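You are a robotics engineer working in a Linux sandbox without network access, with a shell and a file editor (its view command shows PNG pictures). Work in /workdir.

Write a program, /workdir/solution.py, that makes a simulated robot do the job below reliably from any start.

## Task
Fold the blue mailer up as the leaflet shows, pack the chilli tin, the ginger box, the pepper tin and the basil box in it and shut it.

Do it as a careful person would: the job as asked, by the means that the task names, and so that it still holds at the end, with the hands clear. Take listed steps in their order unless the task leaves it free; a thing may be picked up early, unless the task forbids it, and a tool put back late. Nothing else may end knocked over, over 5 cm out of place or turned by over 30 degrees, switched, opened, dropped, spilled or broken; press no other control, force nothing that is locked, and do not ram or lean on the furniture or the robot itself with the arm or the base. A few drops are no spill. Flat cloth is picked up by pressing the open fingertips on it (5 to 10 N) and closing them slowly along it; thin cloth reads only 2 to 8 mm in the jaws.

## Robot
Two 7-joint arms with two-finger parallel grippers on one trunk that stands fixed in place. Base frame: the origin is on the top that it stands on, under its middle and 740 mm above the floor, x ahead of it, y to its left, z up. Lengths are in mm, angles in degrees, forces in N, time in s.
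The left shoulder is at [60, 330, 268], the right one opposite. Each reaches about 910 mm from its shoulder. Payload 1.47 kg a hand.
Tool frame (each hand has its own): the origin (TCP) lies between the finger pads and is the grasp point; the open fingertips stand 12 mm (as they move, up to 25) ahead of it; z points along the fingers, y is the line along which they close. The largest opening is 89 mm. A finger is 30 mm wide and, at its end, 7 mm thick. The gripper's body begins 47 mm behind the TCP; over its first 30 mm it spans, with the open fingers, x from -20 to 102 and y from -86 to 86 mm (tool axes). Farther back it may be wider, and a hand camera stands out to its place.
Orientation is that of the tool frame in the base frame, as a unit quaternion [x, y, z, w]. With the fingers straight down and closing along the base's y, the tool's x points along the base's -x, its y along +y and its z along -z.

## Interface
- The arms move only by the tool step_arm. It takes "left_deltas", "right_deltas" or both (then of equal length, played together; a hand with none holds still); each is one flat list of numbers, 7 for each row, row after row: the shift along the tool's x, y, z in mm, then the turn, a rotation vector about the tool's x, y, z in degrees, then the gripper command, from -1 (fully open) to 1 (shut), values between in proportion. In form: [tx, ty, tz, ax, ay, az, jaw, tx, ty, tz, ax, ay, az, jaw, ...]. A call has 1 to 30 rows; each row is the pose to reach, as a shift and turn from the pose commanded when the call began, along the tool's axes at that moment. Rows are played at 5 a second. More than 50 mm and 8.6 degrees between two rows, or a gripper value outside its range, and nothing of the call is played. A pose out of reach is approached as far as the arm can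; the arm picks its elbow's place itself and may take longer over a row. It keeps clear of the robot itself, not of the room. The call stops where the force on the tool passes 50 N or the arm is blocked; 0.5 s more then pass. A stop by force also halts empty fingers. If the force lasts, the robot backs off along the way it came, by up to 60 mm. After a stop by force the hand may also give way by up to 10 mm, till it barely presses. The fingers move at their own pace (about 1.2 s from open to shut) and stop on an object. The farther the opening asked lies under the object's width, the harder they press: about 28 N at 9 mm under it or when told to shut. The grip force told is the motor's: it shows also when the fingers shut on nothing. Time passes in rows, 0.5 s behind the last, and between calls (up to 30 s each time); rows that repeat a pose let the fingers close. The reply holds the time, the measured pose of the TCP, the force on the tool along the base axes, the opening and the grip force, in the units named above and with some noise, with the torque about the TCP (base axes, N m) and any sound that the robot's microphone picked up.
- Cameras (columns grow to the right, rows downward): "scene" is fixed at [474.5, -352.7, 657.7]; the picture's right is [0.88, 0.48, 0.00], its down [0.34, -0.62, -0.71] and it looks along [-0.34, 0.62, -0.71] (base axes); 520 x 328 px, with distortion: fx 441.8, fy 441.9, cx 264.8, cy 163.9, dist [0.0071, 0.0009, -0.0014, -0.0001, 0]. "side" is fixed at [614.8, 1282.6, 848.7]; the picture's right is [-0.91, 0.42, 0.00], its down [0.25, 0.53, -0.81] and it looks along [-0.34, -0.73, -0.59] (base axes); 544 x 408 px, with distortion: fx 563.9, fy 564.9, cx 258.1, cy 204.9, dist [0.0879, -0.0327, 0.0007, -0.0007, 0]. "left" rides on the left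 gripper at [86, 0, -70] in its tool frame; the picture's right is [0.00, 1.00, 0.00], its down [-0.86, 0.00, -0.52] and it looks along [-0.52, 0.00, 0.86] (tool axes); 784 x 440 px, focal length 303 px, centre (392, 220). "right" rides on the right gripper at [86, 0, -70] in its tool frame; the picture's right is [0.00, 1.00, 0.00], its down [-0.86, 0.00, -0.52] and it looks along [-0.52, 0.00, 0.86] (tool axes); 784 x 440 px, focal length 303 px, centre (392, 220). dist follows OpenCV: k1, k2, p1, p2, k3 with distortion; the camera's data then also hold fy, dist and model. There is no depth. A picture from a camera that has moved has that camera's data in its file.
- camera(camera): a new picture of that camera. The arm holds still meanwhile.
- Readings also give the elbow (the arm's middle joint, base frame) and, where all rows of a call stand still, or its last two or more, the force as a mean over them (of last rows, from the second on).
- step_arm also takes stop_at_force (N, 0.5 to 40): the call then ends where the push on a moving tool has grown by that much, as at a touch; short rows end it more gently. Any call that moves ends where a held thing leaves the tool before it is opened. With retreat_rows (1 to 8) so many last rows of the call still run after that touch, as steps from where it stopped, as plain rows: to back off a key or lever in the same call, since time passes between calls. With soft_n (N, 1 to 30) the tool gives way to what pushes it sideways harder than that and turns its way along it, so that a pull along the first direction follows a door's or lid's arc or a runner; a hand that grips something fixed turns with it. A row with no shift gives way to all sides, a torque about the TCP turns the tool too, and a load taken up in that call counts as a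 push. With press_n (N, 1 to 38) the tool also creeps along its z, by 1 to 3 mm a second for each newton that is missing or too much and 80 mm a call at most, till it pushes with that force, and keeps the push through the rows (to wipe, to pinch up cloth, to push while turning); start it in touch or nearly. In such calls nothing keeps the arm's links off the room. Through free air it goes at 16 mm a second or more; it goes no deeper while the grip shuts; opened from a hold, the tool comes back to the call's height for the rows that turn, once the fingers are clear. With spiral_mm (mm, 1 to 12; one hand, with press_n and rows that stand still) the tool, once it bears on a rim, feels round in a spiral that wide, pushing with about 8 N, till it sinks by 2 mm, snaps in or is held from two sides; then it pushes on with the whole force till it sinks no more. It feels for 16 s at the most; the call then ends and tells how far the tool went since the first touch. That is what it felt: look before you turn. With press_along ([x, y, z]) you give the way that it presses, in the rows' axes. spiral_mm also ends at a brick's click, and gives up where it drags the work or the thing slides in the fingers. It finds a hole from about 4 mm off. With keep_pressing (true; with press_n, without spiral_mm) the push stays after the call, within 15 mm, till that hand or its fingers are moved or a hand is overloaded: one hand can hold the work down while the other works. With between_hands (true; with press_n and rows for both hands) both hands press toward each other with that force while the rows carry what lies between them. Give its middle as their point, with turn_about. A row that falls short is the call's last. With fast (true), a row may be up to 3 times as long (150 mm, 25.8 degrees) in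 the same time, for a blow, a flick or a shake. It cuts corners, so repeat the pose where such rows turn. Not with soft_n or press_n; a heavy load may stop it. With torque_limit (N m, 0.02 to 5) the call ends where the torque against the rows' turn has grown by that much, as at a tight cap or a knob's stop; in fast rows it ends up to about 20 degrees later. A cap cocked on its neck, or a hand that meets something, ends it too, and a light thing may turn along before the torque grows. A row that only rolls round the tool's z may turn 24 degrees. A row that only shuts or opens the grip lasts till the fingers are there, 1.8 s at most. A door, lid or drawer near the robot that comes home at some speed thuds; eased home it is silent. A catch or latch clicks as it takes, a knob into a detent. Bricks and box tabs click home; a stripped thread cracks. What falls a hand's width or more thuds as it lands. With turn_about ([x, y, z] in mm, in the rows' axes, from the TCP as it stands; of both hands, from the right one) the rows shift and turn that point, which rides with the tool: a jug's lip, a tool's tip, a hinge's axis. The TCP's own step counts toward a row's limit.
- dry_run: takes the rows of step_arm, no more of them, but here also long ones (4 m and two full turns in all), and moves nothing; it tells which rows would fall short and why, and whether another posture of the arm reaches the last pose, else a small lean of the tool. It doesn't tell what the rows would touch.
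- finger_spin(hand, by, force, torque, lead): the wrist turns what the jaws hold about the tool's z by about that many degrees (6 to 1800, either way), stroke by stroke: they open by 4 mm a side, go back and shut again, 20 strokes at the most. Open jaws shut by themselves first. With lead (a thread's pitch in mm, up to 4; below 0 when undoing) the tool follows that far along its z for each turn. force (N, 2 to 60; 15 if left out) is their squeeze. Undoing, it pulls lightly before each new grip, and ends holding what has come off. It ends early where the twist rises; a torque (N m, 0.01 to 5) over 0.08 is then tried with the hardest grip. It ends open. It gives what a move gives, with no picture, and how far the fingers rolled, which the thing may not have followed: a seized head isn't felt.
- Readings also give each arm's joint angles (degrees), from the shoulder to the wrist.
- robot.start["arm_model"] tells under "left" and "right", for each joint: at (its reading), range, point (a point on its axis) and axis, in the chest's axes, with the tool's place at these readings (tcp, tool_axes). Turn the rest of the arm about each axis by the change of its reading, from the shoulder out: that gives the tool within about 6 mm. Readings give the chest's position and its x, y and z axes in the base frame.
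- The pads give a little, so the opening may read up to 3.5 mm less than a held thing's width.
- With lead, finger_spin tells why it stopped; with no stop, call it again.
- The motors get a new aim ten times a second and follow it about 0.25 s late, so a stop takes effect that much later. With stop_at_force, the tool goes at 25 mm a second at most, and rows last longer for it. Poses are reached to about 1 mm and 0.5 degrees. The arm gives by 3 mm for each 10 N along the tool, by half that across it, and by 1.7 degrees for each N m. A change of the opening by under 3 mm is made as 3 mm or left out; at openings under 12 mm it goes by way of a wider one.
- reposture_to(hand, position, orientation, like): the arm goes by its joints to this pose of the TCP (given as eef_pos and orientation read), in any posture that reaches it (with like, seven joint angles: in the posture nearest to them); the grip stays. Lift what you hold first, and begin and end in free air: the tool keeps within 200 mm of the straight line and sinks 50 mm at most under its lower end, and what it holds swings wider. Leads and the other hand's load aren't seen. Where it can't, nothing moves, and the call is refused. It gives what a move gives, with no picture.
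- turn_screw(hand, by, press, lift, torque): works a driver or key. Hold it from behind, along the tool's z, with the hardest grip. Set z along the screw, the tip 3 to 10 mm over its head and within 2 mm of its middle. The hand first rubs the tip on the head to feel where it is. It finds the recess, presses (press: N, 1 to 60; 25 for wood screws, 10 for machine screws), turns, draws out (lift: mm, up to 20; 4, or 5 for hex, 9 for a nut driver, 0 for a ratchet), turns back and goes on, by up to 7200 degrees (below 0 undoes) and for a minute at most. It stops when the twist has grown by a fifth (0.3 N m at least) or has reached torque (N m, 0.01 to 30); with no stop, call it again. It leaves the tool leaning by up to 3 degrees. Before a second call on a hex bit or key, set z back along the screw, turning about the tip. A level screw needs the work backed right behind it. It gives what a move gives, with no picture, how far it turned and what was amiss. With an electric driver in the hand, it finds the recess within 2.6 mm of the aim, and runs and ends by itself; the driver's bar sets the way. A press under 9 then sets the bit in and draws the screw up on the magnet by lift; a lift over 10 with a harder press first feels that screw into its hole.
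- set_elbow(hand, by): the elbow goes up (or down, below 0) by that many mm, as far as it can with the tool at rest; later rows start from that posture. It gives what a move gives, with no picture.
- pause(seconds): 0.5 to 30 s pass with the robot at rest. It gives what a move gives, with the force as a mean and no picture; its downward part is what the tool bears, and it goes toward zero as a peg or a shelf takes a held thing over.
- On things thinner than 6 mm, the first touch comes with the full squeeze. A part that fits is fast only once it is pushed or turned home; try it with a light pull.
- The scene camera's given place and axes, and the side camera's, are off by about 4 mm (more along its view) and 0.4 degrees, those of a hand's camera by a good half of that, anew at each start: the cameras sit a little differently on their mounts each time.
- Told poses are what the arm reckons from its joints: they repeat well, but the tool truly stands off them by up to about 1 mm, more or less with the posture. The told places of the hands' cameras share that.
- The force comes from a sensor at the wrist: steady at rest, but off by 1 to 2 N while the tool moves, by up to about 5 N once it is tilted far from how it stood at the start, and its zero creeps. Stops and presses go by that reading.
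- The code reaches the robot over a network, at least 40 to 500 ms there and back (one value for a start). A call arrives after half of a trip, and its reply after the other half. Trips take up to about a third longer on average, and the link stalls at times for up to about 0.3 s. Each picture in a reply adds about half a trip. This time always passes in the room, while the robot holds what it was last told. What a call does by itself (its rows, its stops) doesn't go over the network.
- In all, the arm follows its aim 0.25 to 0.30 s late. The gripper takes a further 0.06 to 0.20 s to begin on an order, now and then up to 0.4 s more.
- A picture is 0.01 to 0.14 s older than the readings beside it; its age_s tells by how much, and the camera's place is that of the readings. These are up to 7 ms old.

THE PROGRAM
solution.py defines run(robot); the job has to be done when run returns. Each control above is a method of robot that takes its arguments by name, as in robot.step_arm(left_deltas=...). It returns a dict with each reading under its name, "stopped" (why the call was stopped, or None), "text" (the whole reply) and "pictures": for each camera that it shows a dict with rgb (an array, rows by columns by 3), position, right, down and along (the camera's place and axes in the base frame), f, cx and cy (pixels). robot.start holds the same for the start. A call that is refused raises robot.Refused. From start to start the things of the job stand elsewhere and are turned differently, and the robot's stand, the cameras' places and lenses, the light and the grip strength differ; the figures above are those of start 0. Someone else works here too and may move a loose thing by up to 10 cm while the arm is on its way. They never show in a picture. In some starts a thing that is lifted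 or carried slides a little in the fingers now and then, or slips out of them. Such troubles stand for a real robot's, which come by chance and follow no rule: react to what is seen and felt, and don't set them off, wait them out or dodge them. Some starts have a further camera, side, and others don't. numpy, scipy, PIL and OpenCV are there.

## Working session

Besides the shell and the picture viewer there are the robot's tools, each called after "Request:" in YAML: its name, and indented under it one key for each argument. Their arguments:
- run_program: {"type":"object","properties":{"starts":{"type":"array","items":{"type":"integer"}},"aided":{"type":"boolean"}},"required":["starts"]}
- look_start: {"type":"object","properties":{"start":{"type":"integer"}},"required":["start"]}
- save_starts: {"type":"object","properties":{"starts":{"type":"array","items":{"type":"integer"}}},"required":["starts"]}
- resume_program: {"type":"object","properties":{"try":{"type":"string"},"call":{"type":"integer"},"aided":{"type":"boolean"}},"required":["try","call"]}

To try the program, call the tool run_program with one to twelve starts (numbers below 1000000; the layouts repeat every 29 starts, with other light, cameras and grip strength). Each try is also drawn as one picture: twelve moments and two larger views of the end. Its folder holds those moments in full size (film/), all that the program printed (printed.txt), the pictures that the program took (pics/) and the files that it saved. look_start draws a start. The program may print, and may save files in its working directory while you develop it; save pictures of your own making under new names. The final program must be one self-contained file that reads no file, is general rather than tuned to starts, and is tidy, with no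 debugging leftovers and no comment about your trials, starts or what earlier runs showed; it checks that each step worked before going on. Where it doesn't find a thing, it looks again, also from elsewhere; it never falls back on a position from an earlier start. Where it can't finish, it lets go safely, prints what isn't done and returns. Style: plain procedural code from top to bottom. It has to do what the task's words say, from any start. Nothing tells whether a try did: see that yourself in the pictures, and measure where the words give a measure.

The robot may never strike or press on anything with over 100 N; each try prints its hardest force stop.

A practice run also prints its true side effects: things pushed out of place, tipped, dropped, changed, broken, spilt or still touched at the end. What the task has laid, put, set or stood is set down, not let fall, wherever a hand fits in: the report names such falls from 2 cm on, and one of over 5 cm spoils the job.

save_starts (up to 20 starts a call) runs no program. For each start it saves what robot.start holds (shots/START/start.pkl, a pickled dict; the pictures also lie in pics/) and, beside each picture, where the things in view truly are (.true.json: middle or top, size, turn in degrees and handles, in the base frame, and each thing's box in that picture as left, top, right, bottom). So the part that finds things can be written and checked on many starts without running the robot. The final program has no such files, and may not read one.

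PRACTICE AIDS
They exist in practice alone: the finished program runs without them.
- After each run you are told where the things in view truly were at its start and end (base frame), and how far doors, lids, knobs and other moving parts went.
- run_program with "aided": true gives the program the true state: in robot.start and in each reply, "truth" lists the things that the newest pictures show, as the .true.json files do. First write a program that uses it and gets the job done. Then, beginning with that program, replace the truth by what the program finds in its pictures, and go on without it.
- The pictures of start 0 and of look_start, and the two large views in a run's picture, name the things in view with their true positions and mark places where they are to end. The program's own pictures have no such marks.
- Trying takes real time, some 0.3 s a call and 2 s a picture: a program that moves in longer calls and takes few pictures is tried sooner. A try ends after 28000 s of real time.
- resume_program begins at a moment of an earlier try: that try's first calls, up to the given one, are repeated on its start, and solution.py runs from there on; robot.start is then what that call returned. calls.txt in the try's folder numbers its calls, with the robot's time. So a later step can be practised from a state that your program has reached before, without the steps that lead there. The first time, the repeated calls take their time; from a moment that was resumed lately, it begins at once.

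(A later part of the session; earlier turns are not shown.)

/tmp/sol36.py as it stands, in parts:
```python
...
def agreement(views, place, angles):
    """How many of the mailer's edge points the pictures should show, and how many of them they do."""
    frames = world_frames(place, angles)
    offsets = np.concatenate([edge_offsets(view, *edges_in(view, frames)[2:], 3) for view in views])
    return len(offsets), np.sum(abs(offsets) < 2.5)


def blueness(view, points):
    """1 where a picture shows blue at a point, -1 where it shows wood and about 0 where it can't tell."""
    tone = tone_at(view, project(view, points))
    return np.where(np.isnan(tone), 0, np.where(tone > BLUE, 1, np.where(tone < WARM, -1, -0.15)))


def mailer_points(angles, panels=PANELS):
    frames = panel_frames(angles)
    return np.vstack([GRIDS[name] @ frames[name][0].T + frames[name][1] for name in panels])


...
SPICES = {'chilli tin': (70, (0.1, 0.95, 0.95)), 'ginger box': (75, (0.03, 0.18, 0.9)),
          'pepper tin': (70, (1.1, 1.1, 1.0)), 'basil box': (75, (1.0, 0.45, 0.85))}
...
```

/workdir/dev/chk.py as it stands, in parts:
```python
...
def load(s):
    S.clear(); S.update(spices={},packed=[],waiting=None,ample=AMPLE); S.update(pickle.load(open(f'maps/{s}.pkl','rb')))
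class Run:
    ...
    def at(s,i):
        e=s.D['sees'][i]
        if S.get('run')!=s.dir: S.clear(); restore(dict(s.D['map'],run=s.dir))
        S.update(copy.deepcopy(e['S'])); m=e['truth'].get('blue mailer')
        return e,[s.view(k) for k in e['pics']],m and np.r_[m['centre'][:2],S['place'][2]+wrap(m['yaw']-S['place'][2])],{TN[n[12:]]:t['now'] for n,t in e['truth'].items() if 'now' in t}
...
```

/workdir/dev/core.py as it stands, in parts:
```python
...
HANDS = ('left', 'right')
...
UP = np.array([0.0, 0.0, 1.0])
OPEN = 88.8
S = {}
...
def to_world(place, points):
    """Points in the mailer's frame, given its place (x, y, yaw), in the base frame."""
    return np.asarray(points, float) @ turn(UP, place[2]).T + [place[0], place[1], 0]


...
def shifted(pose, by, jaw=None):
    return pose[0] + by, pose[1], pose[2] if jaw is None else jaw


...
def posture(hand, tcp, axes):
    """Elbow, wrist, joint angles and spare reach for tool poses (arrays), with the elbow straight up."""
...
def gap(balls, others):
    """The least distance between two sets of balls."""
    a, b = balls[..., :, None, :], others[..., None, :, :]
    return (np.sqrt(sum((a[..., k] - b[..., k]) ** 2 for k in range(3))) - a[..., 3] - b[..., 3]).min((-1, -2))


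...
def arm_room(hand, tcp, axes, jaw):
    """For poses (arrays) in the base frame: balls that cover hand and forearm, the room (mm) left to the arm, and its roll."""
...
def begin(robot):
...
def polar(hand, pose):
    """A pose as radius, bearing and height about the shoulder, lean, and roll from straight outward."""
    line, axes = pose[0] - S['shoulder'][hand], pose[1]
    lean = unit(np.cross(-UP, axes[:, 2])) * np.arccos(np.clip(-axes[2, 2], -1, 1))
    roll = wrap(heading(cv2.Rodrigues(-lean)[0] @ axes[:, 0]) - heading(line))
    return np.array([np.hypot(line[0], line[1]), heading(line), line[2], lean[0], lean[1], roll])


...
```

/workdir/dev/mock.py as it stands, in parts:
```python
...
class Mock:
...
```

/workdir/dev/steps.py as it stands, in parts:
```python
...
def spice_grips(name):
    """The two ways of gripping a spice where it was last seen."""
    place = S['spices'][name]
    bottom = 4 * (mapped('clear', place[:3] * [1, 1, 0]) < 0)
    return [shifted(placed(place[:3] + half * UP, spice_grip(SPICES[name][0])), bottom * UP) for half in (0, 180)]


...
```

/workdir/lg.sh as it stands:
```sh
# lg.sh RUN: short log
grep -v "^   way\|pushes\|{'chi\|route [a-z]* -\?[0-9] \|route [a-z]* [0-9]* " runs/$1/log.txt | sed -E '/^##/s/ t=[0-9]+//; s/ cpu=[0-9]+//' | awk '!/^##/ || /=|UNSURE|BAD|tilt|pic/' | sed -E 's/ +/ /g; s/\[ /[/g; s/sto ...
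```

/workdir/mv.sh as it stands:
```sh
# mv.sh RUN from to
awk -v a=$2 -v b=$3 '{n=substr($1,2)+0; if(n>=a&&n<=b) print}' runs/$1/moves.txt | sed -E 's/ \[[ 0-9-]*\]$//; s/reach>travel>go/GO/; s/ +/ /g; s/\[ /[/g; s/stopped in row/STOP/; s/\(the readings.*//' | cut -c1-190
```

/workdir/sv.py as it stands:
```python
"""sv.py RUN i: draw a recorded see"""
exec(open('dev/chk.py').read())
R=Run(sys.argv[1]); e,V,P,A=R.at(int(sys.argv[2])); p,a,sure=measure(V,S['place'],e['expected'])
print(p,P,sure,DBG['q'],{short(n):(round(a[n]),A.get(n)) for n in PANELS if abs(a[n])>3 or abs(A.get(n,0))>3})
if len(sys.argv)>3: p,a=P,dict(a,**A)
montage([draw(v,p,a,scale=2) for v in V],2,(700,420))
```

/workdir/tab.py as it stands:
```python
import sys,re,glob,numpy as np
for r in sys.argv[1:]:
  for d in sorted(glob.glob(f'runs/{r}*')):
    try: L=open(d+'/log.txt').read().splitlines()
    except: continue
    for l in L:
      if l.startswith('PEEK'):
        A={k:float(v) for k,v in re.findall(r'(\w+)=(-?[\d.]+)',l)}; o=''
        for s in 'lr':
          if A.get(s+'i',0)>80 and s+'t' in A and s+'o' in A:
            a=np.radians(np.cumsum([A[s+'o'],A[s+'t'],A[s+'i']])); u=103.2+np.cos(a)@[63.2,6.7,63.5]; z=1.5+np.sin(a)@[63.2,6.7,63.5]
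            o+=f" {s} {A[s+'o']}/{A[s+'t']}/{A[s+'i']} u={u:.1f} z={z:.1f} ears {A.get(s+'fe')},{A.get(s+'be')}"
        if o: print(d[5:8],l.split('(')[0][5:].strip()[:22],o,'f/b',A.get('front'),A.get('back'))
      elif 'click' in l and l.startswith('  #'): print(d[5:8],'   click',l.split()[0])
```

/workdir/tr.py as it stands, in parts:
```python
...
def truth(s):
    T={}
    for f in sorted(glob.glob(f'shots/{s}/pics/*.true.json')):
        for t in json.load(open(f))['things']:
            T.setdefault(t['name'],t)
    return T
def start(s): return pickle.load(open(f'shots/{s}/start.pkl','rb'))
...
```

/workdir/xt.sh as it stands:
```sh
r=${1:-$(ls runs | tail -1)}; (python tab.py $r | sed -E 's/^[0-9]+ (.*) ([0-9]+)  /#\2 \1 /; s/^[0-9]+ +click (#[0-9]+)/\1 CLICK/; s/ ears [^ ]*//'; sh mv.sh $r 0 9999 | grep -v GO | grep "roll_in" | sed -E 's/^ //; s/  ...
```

View /workdir/runs/066_start7/film.png

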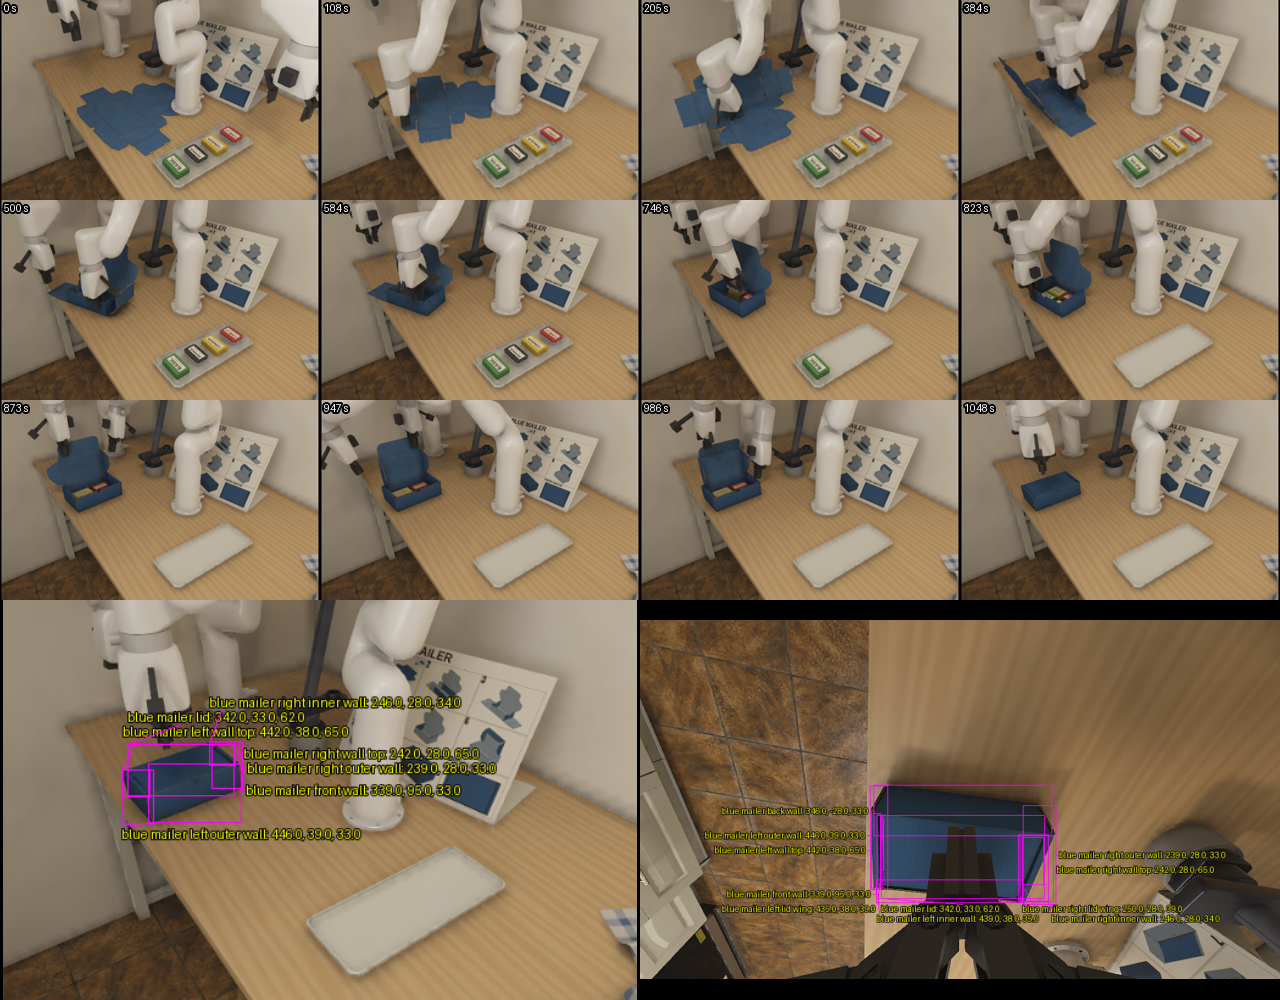

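```bash
cd /workdir && python - <<'E'
import pickle,numpy as np,cv2,glob
ims=[]
for n,f in [(r,f'runs/066_start{r}/dbg.pkl') for r in (1,3,4,6,7,8)]+[(s,f'maps/{s}.pkl') for s in (11,15,20,24,27,28)]:
    D=pickle.load(open(f,'rb')); M=D.get('map',D); H=M['heights']; T=M['table'][...,0]
    im=np.dstack([np.uint8(H*0.6),np.uint8((T>0)*110),np.uint8((H>=390)*255)])
    im=cv2.resize(im[10:100,20:180],None,fx=2.6,fy=2.6,interpolation=cv2.INTER_NEAREST)
    for y in (330,-330): cv2.circle(im,(int((y+800)*.26),int(360*.26)),int(63*.26),(255,255,255))
    cv2.putText(im,str(n),(200,200),0,0.8,(255,255,255),2); ims.append(im)
    row=T[46]; print(n,'table y',np.flatnonzero(row>0)[[0,-1]]*10-1000,'wall',[ (np.flatnonzero(H[i,:67]>=390)[-1:]*10-1000).tolist() for i in (35,46,58,70)])
cv2.imwrite('/tmp/m.png',np.vstack([np.hstack(ims[k:k+3]) for k in range(0,12,3)]))
E
grep -h "oF" runs/066_start7/moves.txt | tail -12 | head -7 | cut -c1-150
```

```text
1 table y [-500  930] wall [[-520], [-520], [-520], [-520]]
3 table y [-500  930] wall [[-530], [-530], [-520], [-520]]
4 table y [-500  930] wall [[-520], [-520], [-530], [-530]]
6 table y [-550  890] wall [[-570], [-580], [-570], [-570]]
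7 table y [-450  980] wall [[-340], [-480], [-480], [-480]]
8 table y [-500  930] wall [[-520], [-520], [-520], [-520]]
11 table y [-430  690] wall [[-340], [-670], [-880], [-980]]
15 table y [-850  580] wall [[-810], [-870], [-870], [-870]]
20 table y [-450  670] wall [[-630], [-550], [-490], [-600]]
24 table y [-800  630] wall [[-810], [-830], [-820], [-820]]
27 table y [-740  380] wall [[-560], [-480], [-470], [-610]]
28 table y [-880  550] wall [[-800], [], [], []]
  #620 t=1017 l  tip [ -0.7 -20.7  87.6] F [0.7 1.3 2.8] oF [ 0.2  0.6 14.8] op 57.3 g4   [ 44 -10  -4 153  26  27  20]
  #621 t=1018 l  tip [ -0.2 -26.1  79.3] F [-0.1 -1.3  1.5] oF [0.6 0.8 1.9] op 56.0 g2 stopped in row 4 (left hand): the held thing left the tool  [ 
  #622 t=1020 l  tip [ -1.  -31.4  71.7] F [0.3 0.4 3.7] oF [0.8 0.5 1. ] op 55.7    [ 39  -3   3 145   0  37  46]
  #623 t=1021 l rise tip [  0.3 -32.5 124.7] F [ 0.4  0.1 -0.2] oF [0.8 0.6 1.3] op 55.2    [ 39 -10   3 142   0  47  45]
  #628 t=1028 l reach>travel>go tip [ -0.6 -42.4 110.7] F [ 0.2 -0.1 -0.2] oF [1.  0.4 1. ] op 0.0 g22   [ 39  -9   3 143   0  45  44]
  #629 t=1031 l  tip [ -1.  -41.7  61.6] F [ 0.4 -0.8  4.7] oF [1.  0.4 0.9] op 0.0 g22   [ 38  -2   3 146   0  36  45]
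  #631 t=1036 l rise tip [ -0.5 -42.1 121.6] F [ 0.6  0.1 -0.1] oF [1.  0.5 0.7] op 0.0 g21   [ 38 -10   3 142   0  47  44]
```

View /tmp/m.png

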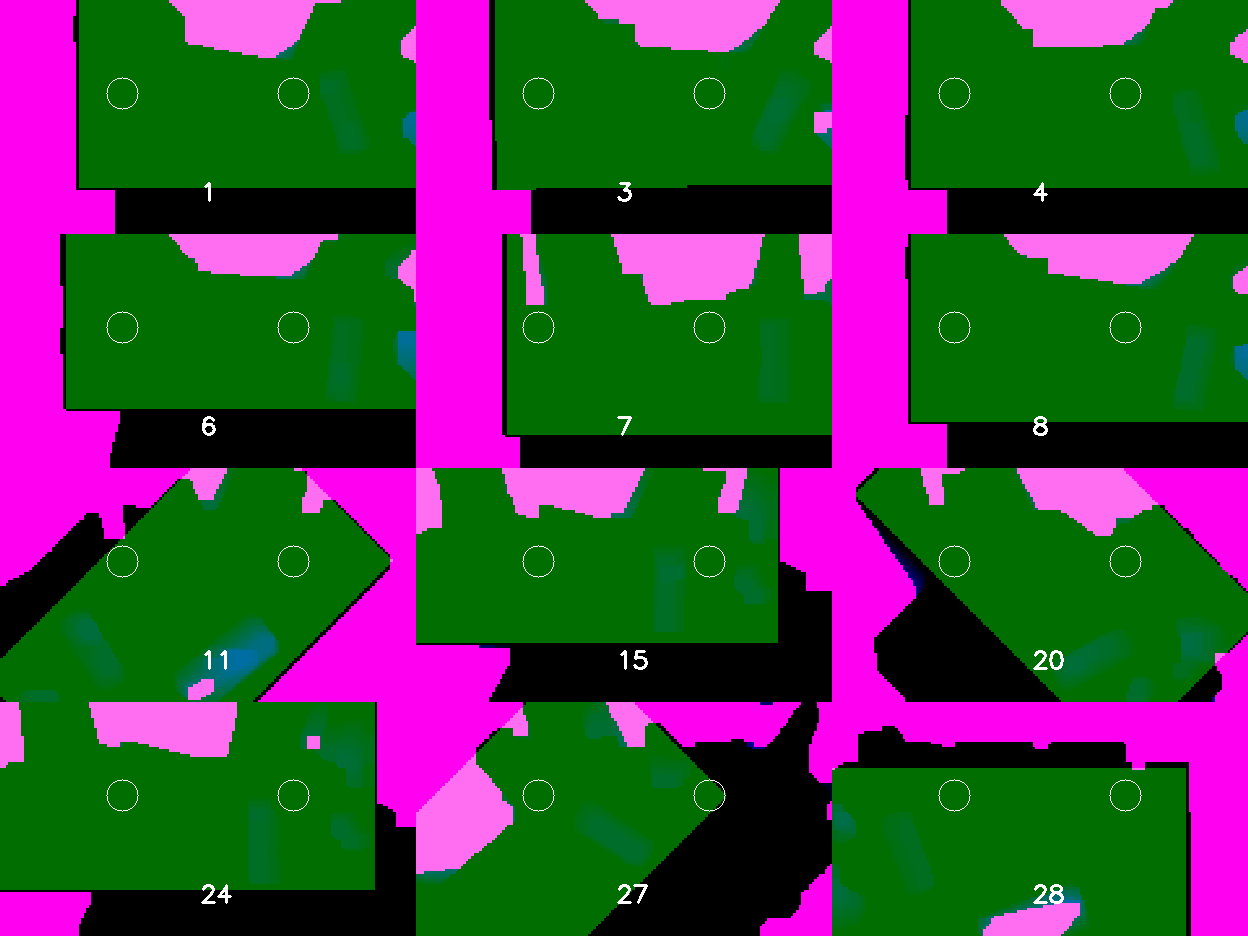

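```bash
cd /workdir && export OMP_NUM_THREADS=1 OPENBLAS_NUM_THREADS=1; ls maps | tr '\n' ' '; python - <<'E'
exec(open('dev/chk.py').read())
from mock import Mock
print()
for s in range(29):
    begin(Mock(s)); T=tr.truth(s); o=''
    for n in SPICES:
        t=T[n]; S['spices'][n]=np.array([*t['centre'][:2],t['yaw'],26])
        best=max((min(arm_room(h,*shifted(g,z*UP,OPEN))[1] for z in (0,45)),h,k) for h in HANDS for k,g in enumerate(spice_grips(n)))
        if best[0]<8:
            g=spice_grips(n)[best[2]]; b=arm_room(best[1],*shifted(g,0,OPEN))[0]
            o+=f" {n[:3]} {best[0]:.0f} r={polar(best[1],g)[0]:.0f} b={polar(best[1],g)[1]:.0f} {np.int32(posture(best[1],*g[:2])[2])[[1,3,5,6]]} gap {gap(b[:-3],S['stand'][best[1]]):.0f}"
    if o or s in (11,15,20,24,27,28): print(s,[np.int32(polar(h,S['aim'][h])[:2]).tolist() for h in HANDS],o)
print(S['robot'].start['arm_model']['left']['range'])
E
grep -A4 "pack basil" runs/066_start1/log.txt | head -6 | cut -c1-150; grep "pick tip\|pick>tr" runs/066_start8/moves.txt | sed -n 6,12p | sed -E 's/F \[.*op//' | cut -c1-140; grep -h "pick rooms" runs/066_start[78]/log.txt | tr '\n' ' '
```

```text
0.pkl 11.pkl 147.pkl 15.pkl 20.pkl 21.pkl 24.pkl 26.pkl 27.pkl 28.pkl 
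1 [[400, 88], [544, 42]]  gin 6 r=225 b=60 [-15 171  31 -32] gap 13 pep -46 r=173 b=78 [-33 183  35 -45] gap -46 bas -90 r=800 b=94 [  78   24   74 -100] gap -90
4 [[400, 88], [560, 44]]  chi -0 r=225 b=81 [-18 174  29 -51] gap 2
5 [[401, 88], [489, 47]]  gin -9 r=214 b=64 [-20 176  29 -51] gap -9 pep -41 r=195 b=86 [-29 182  29 -70] gap -41 bas -10 r=214 b=113 [-20 176  29  52] gap -10
6 [[400, 88], [512, 50]]  chi -28 r=203 b=95 [-25 180  29  63] gap -28 gin -21 r=207 b=67 [-23 178  29 -59] gap -21
7 [[400, 88], [509, 50]]  chi 0 r=240 b=92 [-16 173  25  71] gap 3
10 [[400, 88], [540, 42]]  pep 5 r=230 b=67 [-16 172  30 -43] gap 11 bas -33 r=195 b=87 [-26 181  30 -59] gap -33
11 [[516, -50], [292, -24]] 
13 [[400, 88], [547, 42]]  chi -3 r=221 b=80 [-19 174  29 -50] gap -2
14 [[400, 88], [556, 44]]  chi -42 r=171 b=77 [-32 182  36 -37] gap -42
15 [[398, -22], [400, 12]]  chi 5 r=498 b=91 [ 23 122  35  81] gap 6
17 [[400, 88], [551, 43]]  chi -52 r=182 b=111 [-33 184  31  69] gap -52 gin -22 r=200 b=82 [-24 178  30 -51] gap -22
18 [[400, 88], [522, 39]]  chi -33 r=202 b=96 [-26 181  28 -69] gap -33 gin -1 r=224 b=76 [-17 174  29 -51] gap 1
19 [[399, 88], [498, 48]]  chi -19 r=211 b=93 [-23 178  28 -61] gap -19
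20 [[318, -10], [401, 36]] 
21 [[400, 88], [561, 44]]  chi -35 r=191 b=99 [-28 181  31  56] gap -35 gin -46 r=184 b=69 [-31 183  31 -62] gap -46 pep -4 r=215 b=47 [-19 175  30 -45] gap -4
22 [[400, 88], [545, 42]]  gin 8 r=252 b=78 [-13 171  24  69] gap 15
24 [[378, 0], [417, 38]]  bas -4 r=536 b=83 [ 30 111  40  73] gap 1
25 [[401, 88], [572, 46]]  pep -4 r=227 b=73 [-18 175  27 -63] gap -4 bas -2 r=230 b=97 [-17 174  27  62] gap -0
27 [[534, -41], [370, -12]] 
28 [[561, -44], [399, -88]]  chi 3 r=244 b=-63 [-15 172  25 -69] gap 8
[[-175.0, 175.0], [-116.0, 118.0], [-175.0, 175.0], [-3.0, 181.0], [-175.0, 175.0], [-95.0, 178.0], [-175.0, 175.0]]
  #404 t=608 l pick tip [369.1 -87.5  45.2]  70.0 g26   [-27   0  -9 145 -10  39 -40]
  #424 t=634 l pick>travel>go>swing tip [401.8  -6.7  54.8]  0.0 g21   [-54 -16  -3 162  14  31  98]
  #425 t=636 l pick>travel>go tip [401.9  -5.3  63.9]  86.9    [-54 -16  -3 162  14  30  98]
  #427 t=637 l pick tip [401.   -6.9  41.7]  88.7    [-53 -11  -3 163  18  24  96]
  #428 t=639 l pick tip [401.1  -6.6  19.7]  88.7    [-50  -5  -4 163  23  19  92]
  #429 t=641 l pick tip [400.5  -7.3  15.5]  74.5 g26   [-50  -5  -4 163  23  19  92]
  #430 t=642 l pick tip [400.9  -7.4  44.8]  74.0 g26   [-53 -13  -3 163  16  26  98]
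   pick rooms 9 -194    pick rooms 14 -194    pick rooms 20 -199    pick rooms 13 -211    pick rooms 9 -224    pick rooms -5 -224    pick rooms 5 -224    pick rooms 10 -229 
```

```bash
cd /workdir && python - <<'E'
import json,glob
t=json.load(open(sorted(glob.glob('shots/0/pics/*side*.true.json'))[0])); t=t.get('things',t) if isinstance(t,dict) else t
print([(a['name'],a.get('size')) for a in t if 'tin' in a['name'] or 'box' in a['name'] or 'tray' in a['name']])
E
sh mv.sh 066_start1 455 466 >/dev/null; grep "^  #4[56][0-9] .*pick" runs/066_start1/moves.txt | sed -E 's/F \[.*op//' | cut -c1-120 | tail -5; sh lg.sh 066_start6 | awk '/^== 334/,/^== 434/' | grep -v PEEK | cut -c1-140;  sh xt.sh 066_start6 | head -16; sh mv.sh 066_start6 360 370 | cut -c1-120; grep "^  #45[5-7] \|^  #36[0-1] " runs/066_start6/moves.txt | sed -E 's/F \[.*op//; s/stopped.*one//' | cut -c1-150
```

```text
[('chilli tin', [70.0, 48.0, 22.0]), ('ginger box', [75.0, 48.0, 22.0]), ('pepper tin', [70.0, 48.0, 22.0]), ('basil box', [75.0, 48.0, 22.0]), ('white parts tray', [130.0, 330.0, 12.0])]
  #454 t=648 l pick>travel>go tip [506.4 418.9  66.7]  88.9    [-71 -48   1 180  -7  54 -45]
  #456 t=649 l pick tip [504.7 416.5  43.1]  88.9    [-54 -44 -25 181 -32  51 -30]
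  #457 t=650 l pick tip [504.6 416.8  21.5]  88.9    [-48 -38 -36 181 -43  45 -23]
  #458 t=652 l pick tip [504.9 417.5  15.4]  69.9 g28   [-47 -38 -36 181 -43  45 -23]
  #459 t=654 l pick tip [504.5 417.4  45.2]  69.9 g28   [-47 -49 -33 179 -38  57 -26]
== 334 t=600 roll_first_wall 1
 plan 22 left (([-102, 3.1, 79.5]), 180) [1 0]
## 372 see38 [-4.6 -1.5 1.7] s0.8 265/344 BAD back=97 rbe=80/88
## 378 see39 [-1.1 1.5 -0.1] front=92/92
roll first wall: the tabs of the right wall have not clicked home
== 434 t=728 roll_first_wall 1 1
#382 l [117.3 13.9 98.3] F [2.3 0.1 2. ]  op 53.6 
#383 l [94.3 13.4 73.2] F [1.6 1.7 4.9]  op 47.2 
#384 r [-101. 2.3 42.2] F [0.3 -0.5 5.5]  op 20.9 
#385 l [99.7 14.1 22.4] F [3.5 1.8 9.6]  op 9.4 g27 
#386 r [-102.5 3.8 61.5] F [-0.4 -0.2 -0.5]  op 19.4 
#387 flat r 90.0/69.5/110.5 u=96.9 z=3.5 f/b None None
#388 l [99.4 13.4 18.7] F [3.8 2.6 15.4]  op 9.7 g10 
#389 l [99.4 13.3 17.7] F [3.7 4. 22. ]  op 9.7 g10 
#390 j6 n24 r 90.0/69.7/110.4 u=97.0 z=3.5 f/b None None
#391 l [99.2 12.5 16.9] F [4.6 2.3 27. ]  op 9.4 g9 
#392 j6 n34 r 90.0/70.1/109.9 u=96.9 z=3.5 f/b None None
#393 l [99.3 12.1 15.5] F [3.9 3.7 35.3]  op 9.4 g10 
#394 j6 n38 r 89.7/82.8/97.6 u=97.0 z=2.1 f/b None None
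#395 l [99.2 11.8 13.8] F [1.4 1.5 31.5]  op 9.7 g10 
#396 j6 n38 r 89.6/87.8/92.6 u=96.9 z=1.5 f/b None None
#397 l [98.6 10.9 12.2] F [0.6 0.4 31.3]  op 13.0 
 #360 t=640 r GO>swing tip [-102.2 17.8 106. ] F [-0.3 -0. -0.1] oF [1.7 0.8 6.4] op 72.0 
 #361 t=641 r GO tip [-101.9 17.6 75.7] F [-0.4 -0.4 -0.2] oF [0.1 -0.1 4.6] op 19.4 
 #366 t=646 r tip [-101.7 3.6 54.4] F [-0. -1.1 2.4] oF [0.9 0.4 6.3] op 19.4 
 #367 t=648 r bear_down tip [-101.1 2.5 49.7] F [-1.5 -0.7 9. ] oF [0.1 1.1 4. ] op 19.4 
 #368 t=650 r bear_down tip [-100. 0.6 47.9] F [-0.8 -2. 15.4] oF [1.2 1.6 6.9] op 20.9 
  #360 t=640 r reach>travel>go>swing tip [-102.2   17.8  106. ]  72.0    [ 38 -28   1 161   2  48 117]
  #361 t=641 r reach>travel>go tip [-101.9   17.6   75.7]  19.4    [ 38 -24   1 162   2  43 117]
  #455 t=755 r reach>travel>go tip [-143.4 -134.9  323.1]  59.8    [ 37 -19 -11 116  -3  82  62]
  #456 t=757 r reach>travel>go>swing tip [-101.8   17.7  322.9]  59.8    [ 38 -40   2 132   2  90 123]
  #457 t=759 r reach>travel>go tip [-101.3   16.7  113.6] )  [ 38 -33   3 162   3  54 122]
```

```bash
cd /workdir && export OMP_NUM_THREADS=1 OPENBLAS_NUM_THREADS=1; python sv.py 066_start8 56 t | cut -c1-200; python - <<'E'
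exec(open('dev/chk.py').read())
for r,ks in (('066_start8',(55,56)),('066_start7',(-3,-1)),('060_start0',(-1,))):
  R=Run(r)
  for k in ks:
    e,V,P,A=R.at(k); P=e['got'][0]; a=dict(dict(S['angles'],**e['expected']),**A)
    print(r,k,A.get('lid'),[(l,agreement(V,P,dict(a,lid=l)),round(sum(blueness(v,to_world(P,mailer_points(dict(a,lid=l)))[None]).clip(-1,0).round().sum() for v in V))) for l in (-4,20,48,75,84,91)])
E
```

```text
[223.2  53.  928.1] [223.  54. 928.] True ['s1.7 273/314'] {'front': (90, 89.6), 'back': (92, 90.8), 'lid': (-4, 91.4), 'flap': (90, 88.2), 'rfe': (90, None), 'rbe': (90, None), 'rw': (89, 89.1), 'ro'
066_start8 55 80.2 [(-4, (509, 314), -115), (20, (508, 312), -117), (48, (540, 361), -106), (75, (518, 398), -71), (84, (566, 448), -49), (91, (636, 371), -46)]
066_start8 56 91.4 [(-4, (311, 271), -66), (20, (315, 269), -77), (48, (351, 271), -83), (75, (436, 317), -63), (84, (456, 335), -47), (91, (429, 321), -33)]
066_start7 -3 1.6 [(-4, (746, 523), -252), (20, (773, 482), -208), (48, (784, 453), -252), (75, (794, 412), -254), (84, (739, 425), -278), (91, (751, 394), -265)]
066_start7 -1 91.2 [(-4, (852, 547), -348), (20, (807, 580), -287), (48, (781, 571), -255), (75, (841, 711), -123), (84, (860, 746), -106), (91, (808, 729), -98)]
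060_start0 -1 91.5 [(-4, (536, 403), -285), (20, (552, 405), -281), (48, (518, 417), -251), (75, (609, 491), -201), (84, (648, 543), -178), (91, (618, 519), -167)]
```

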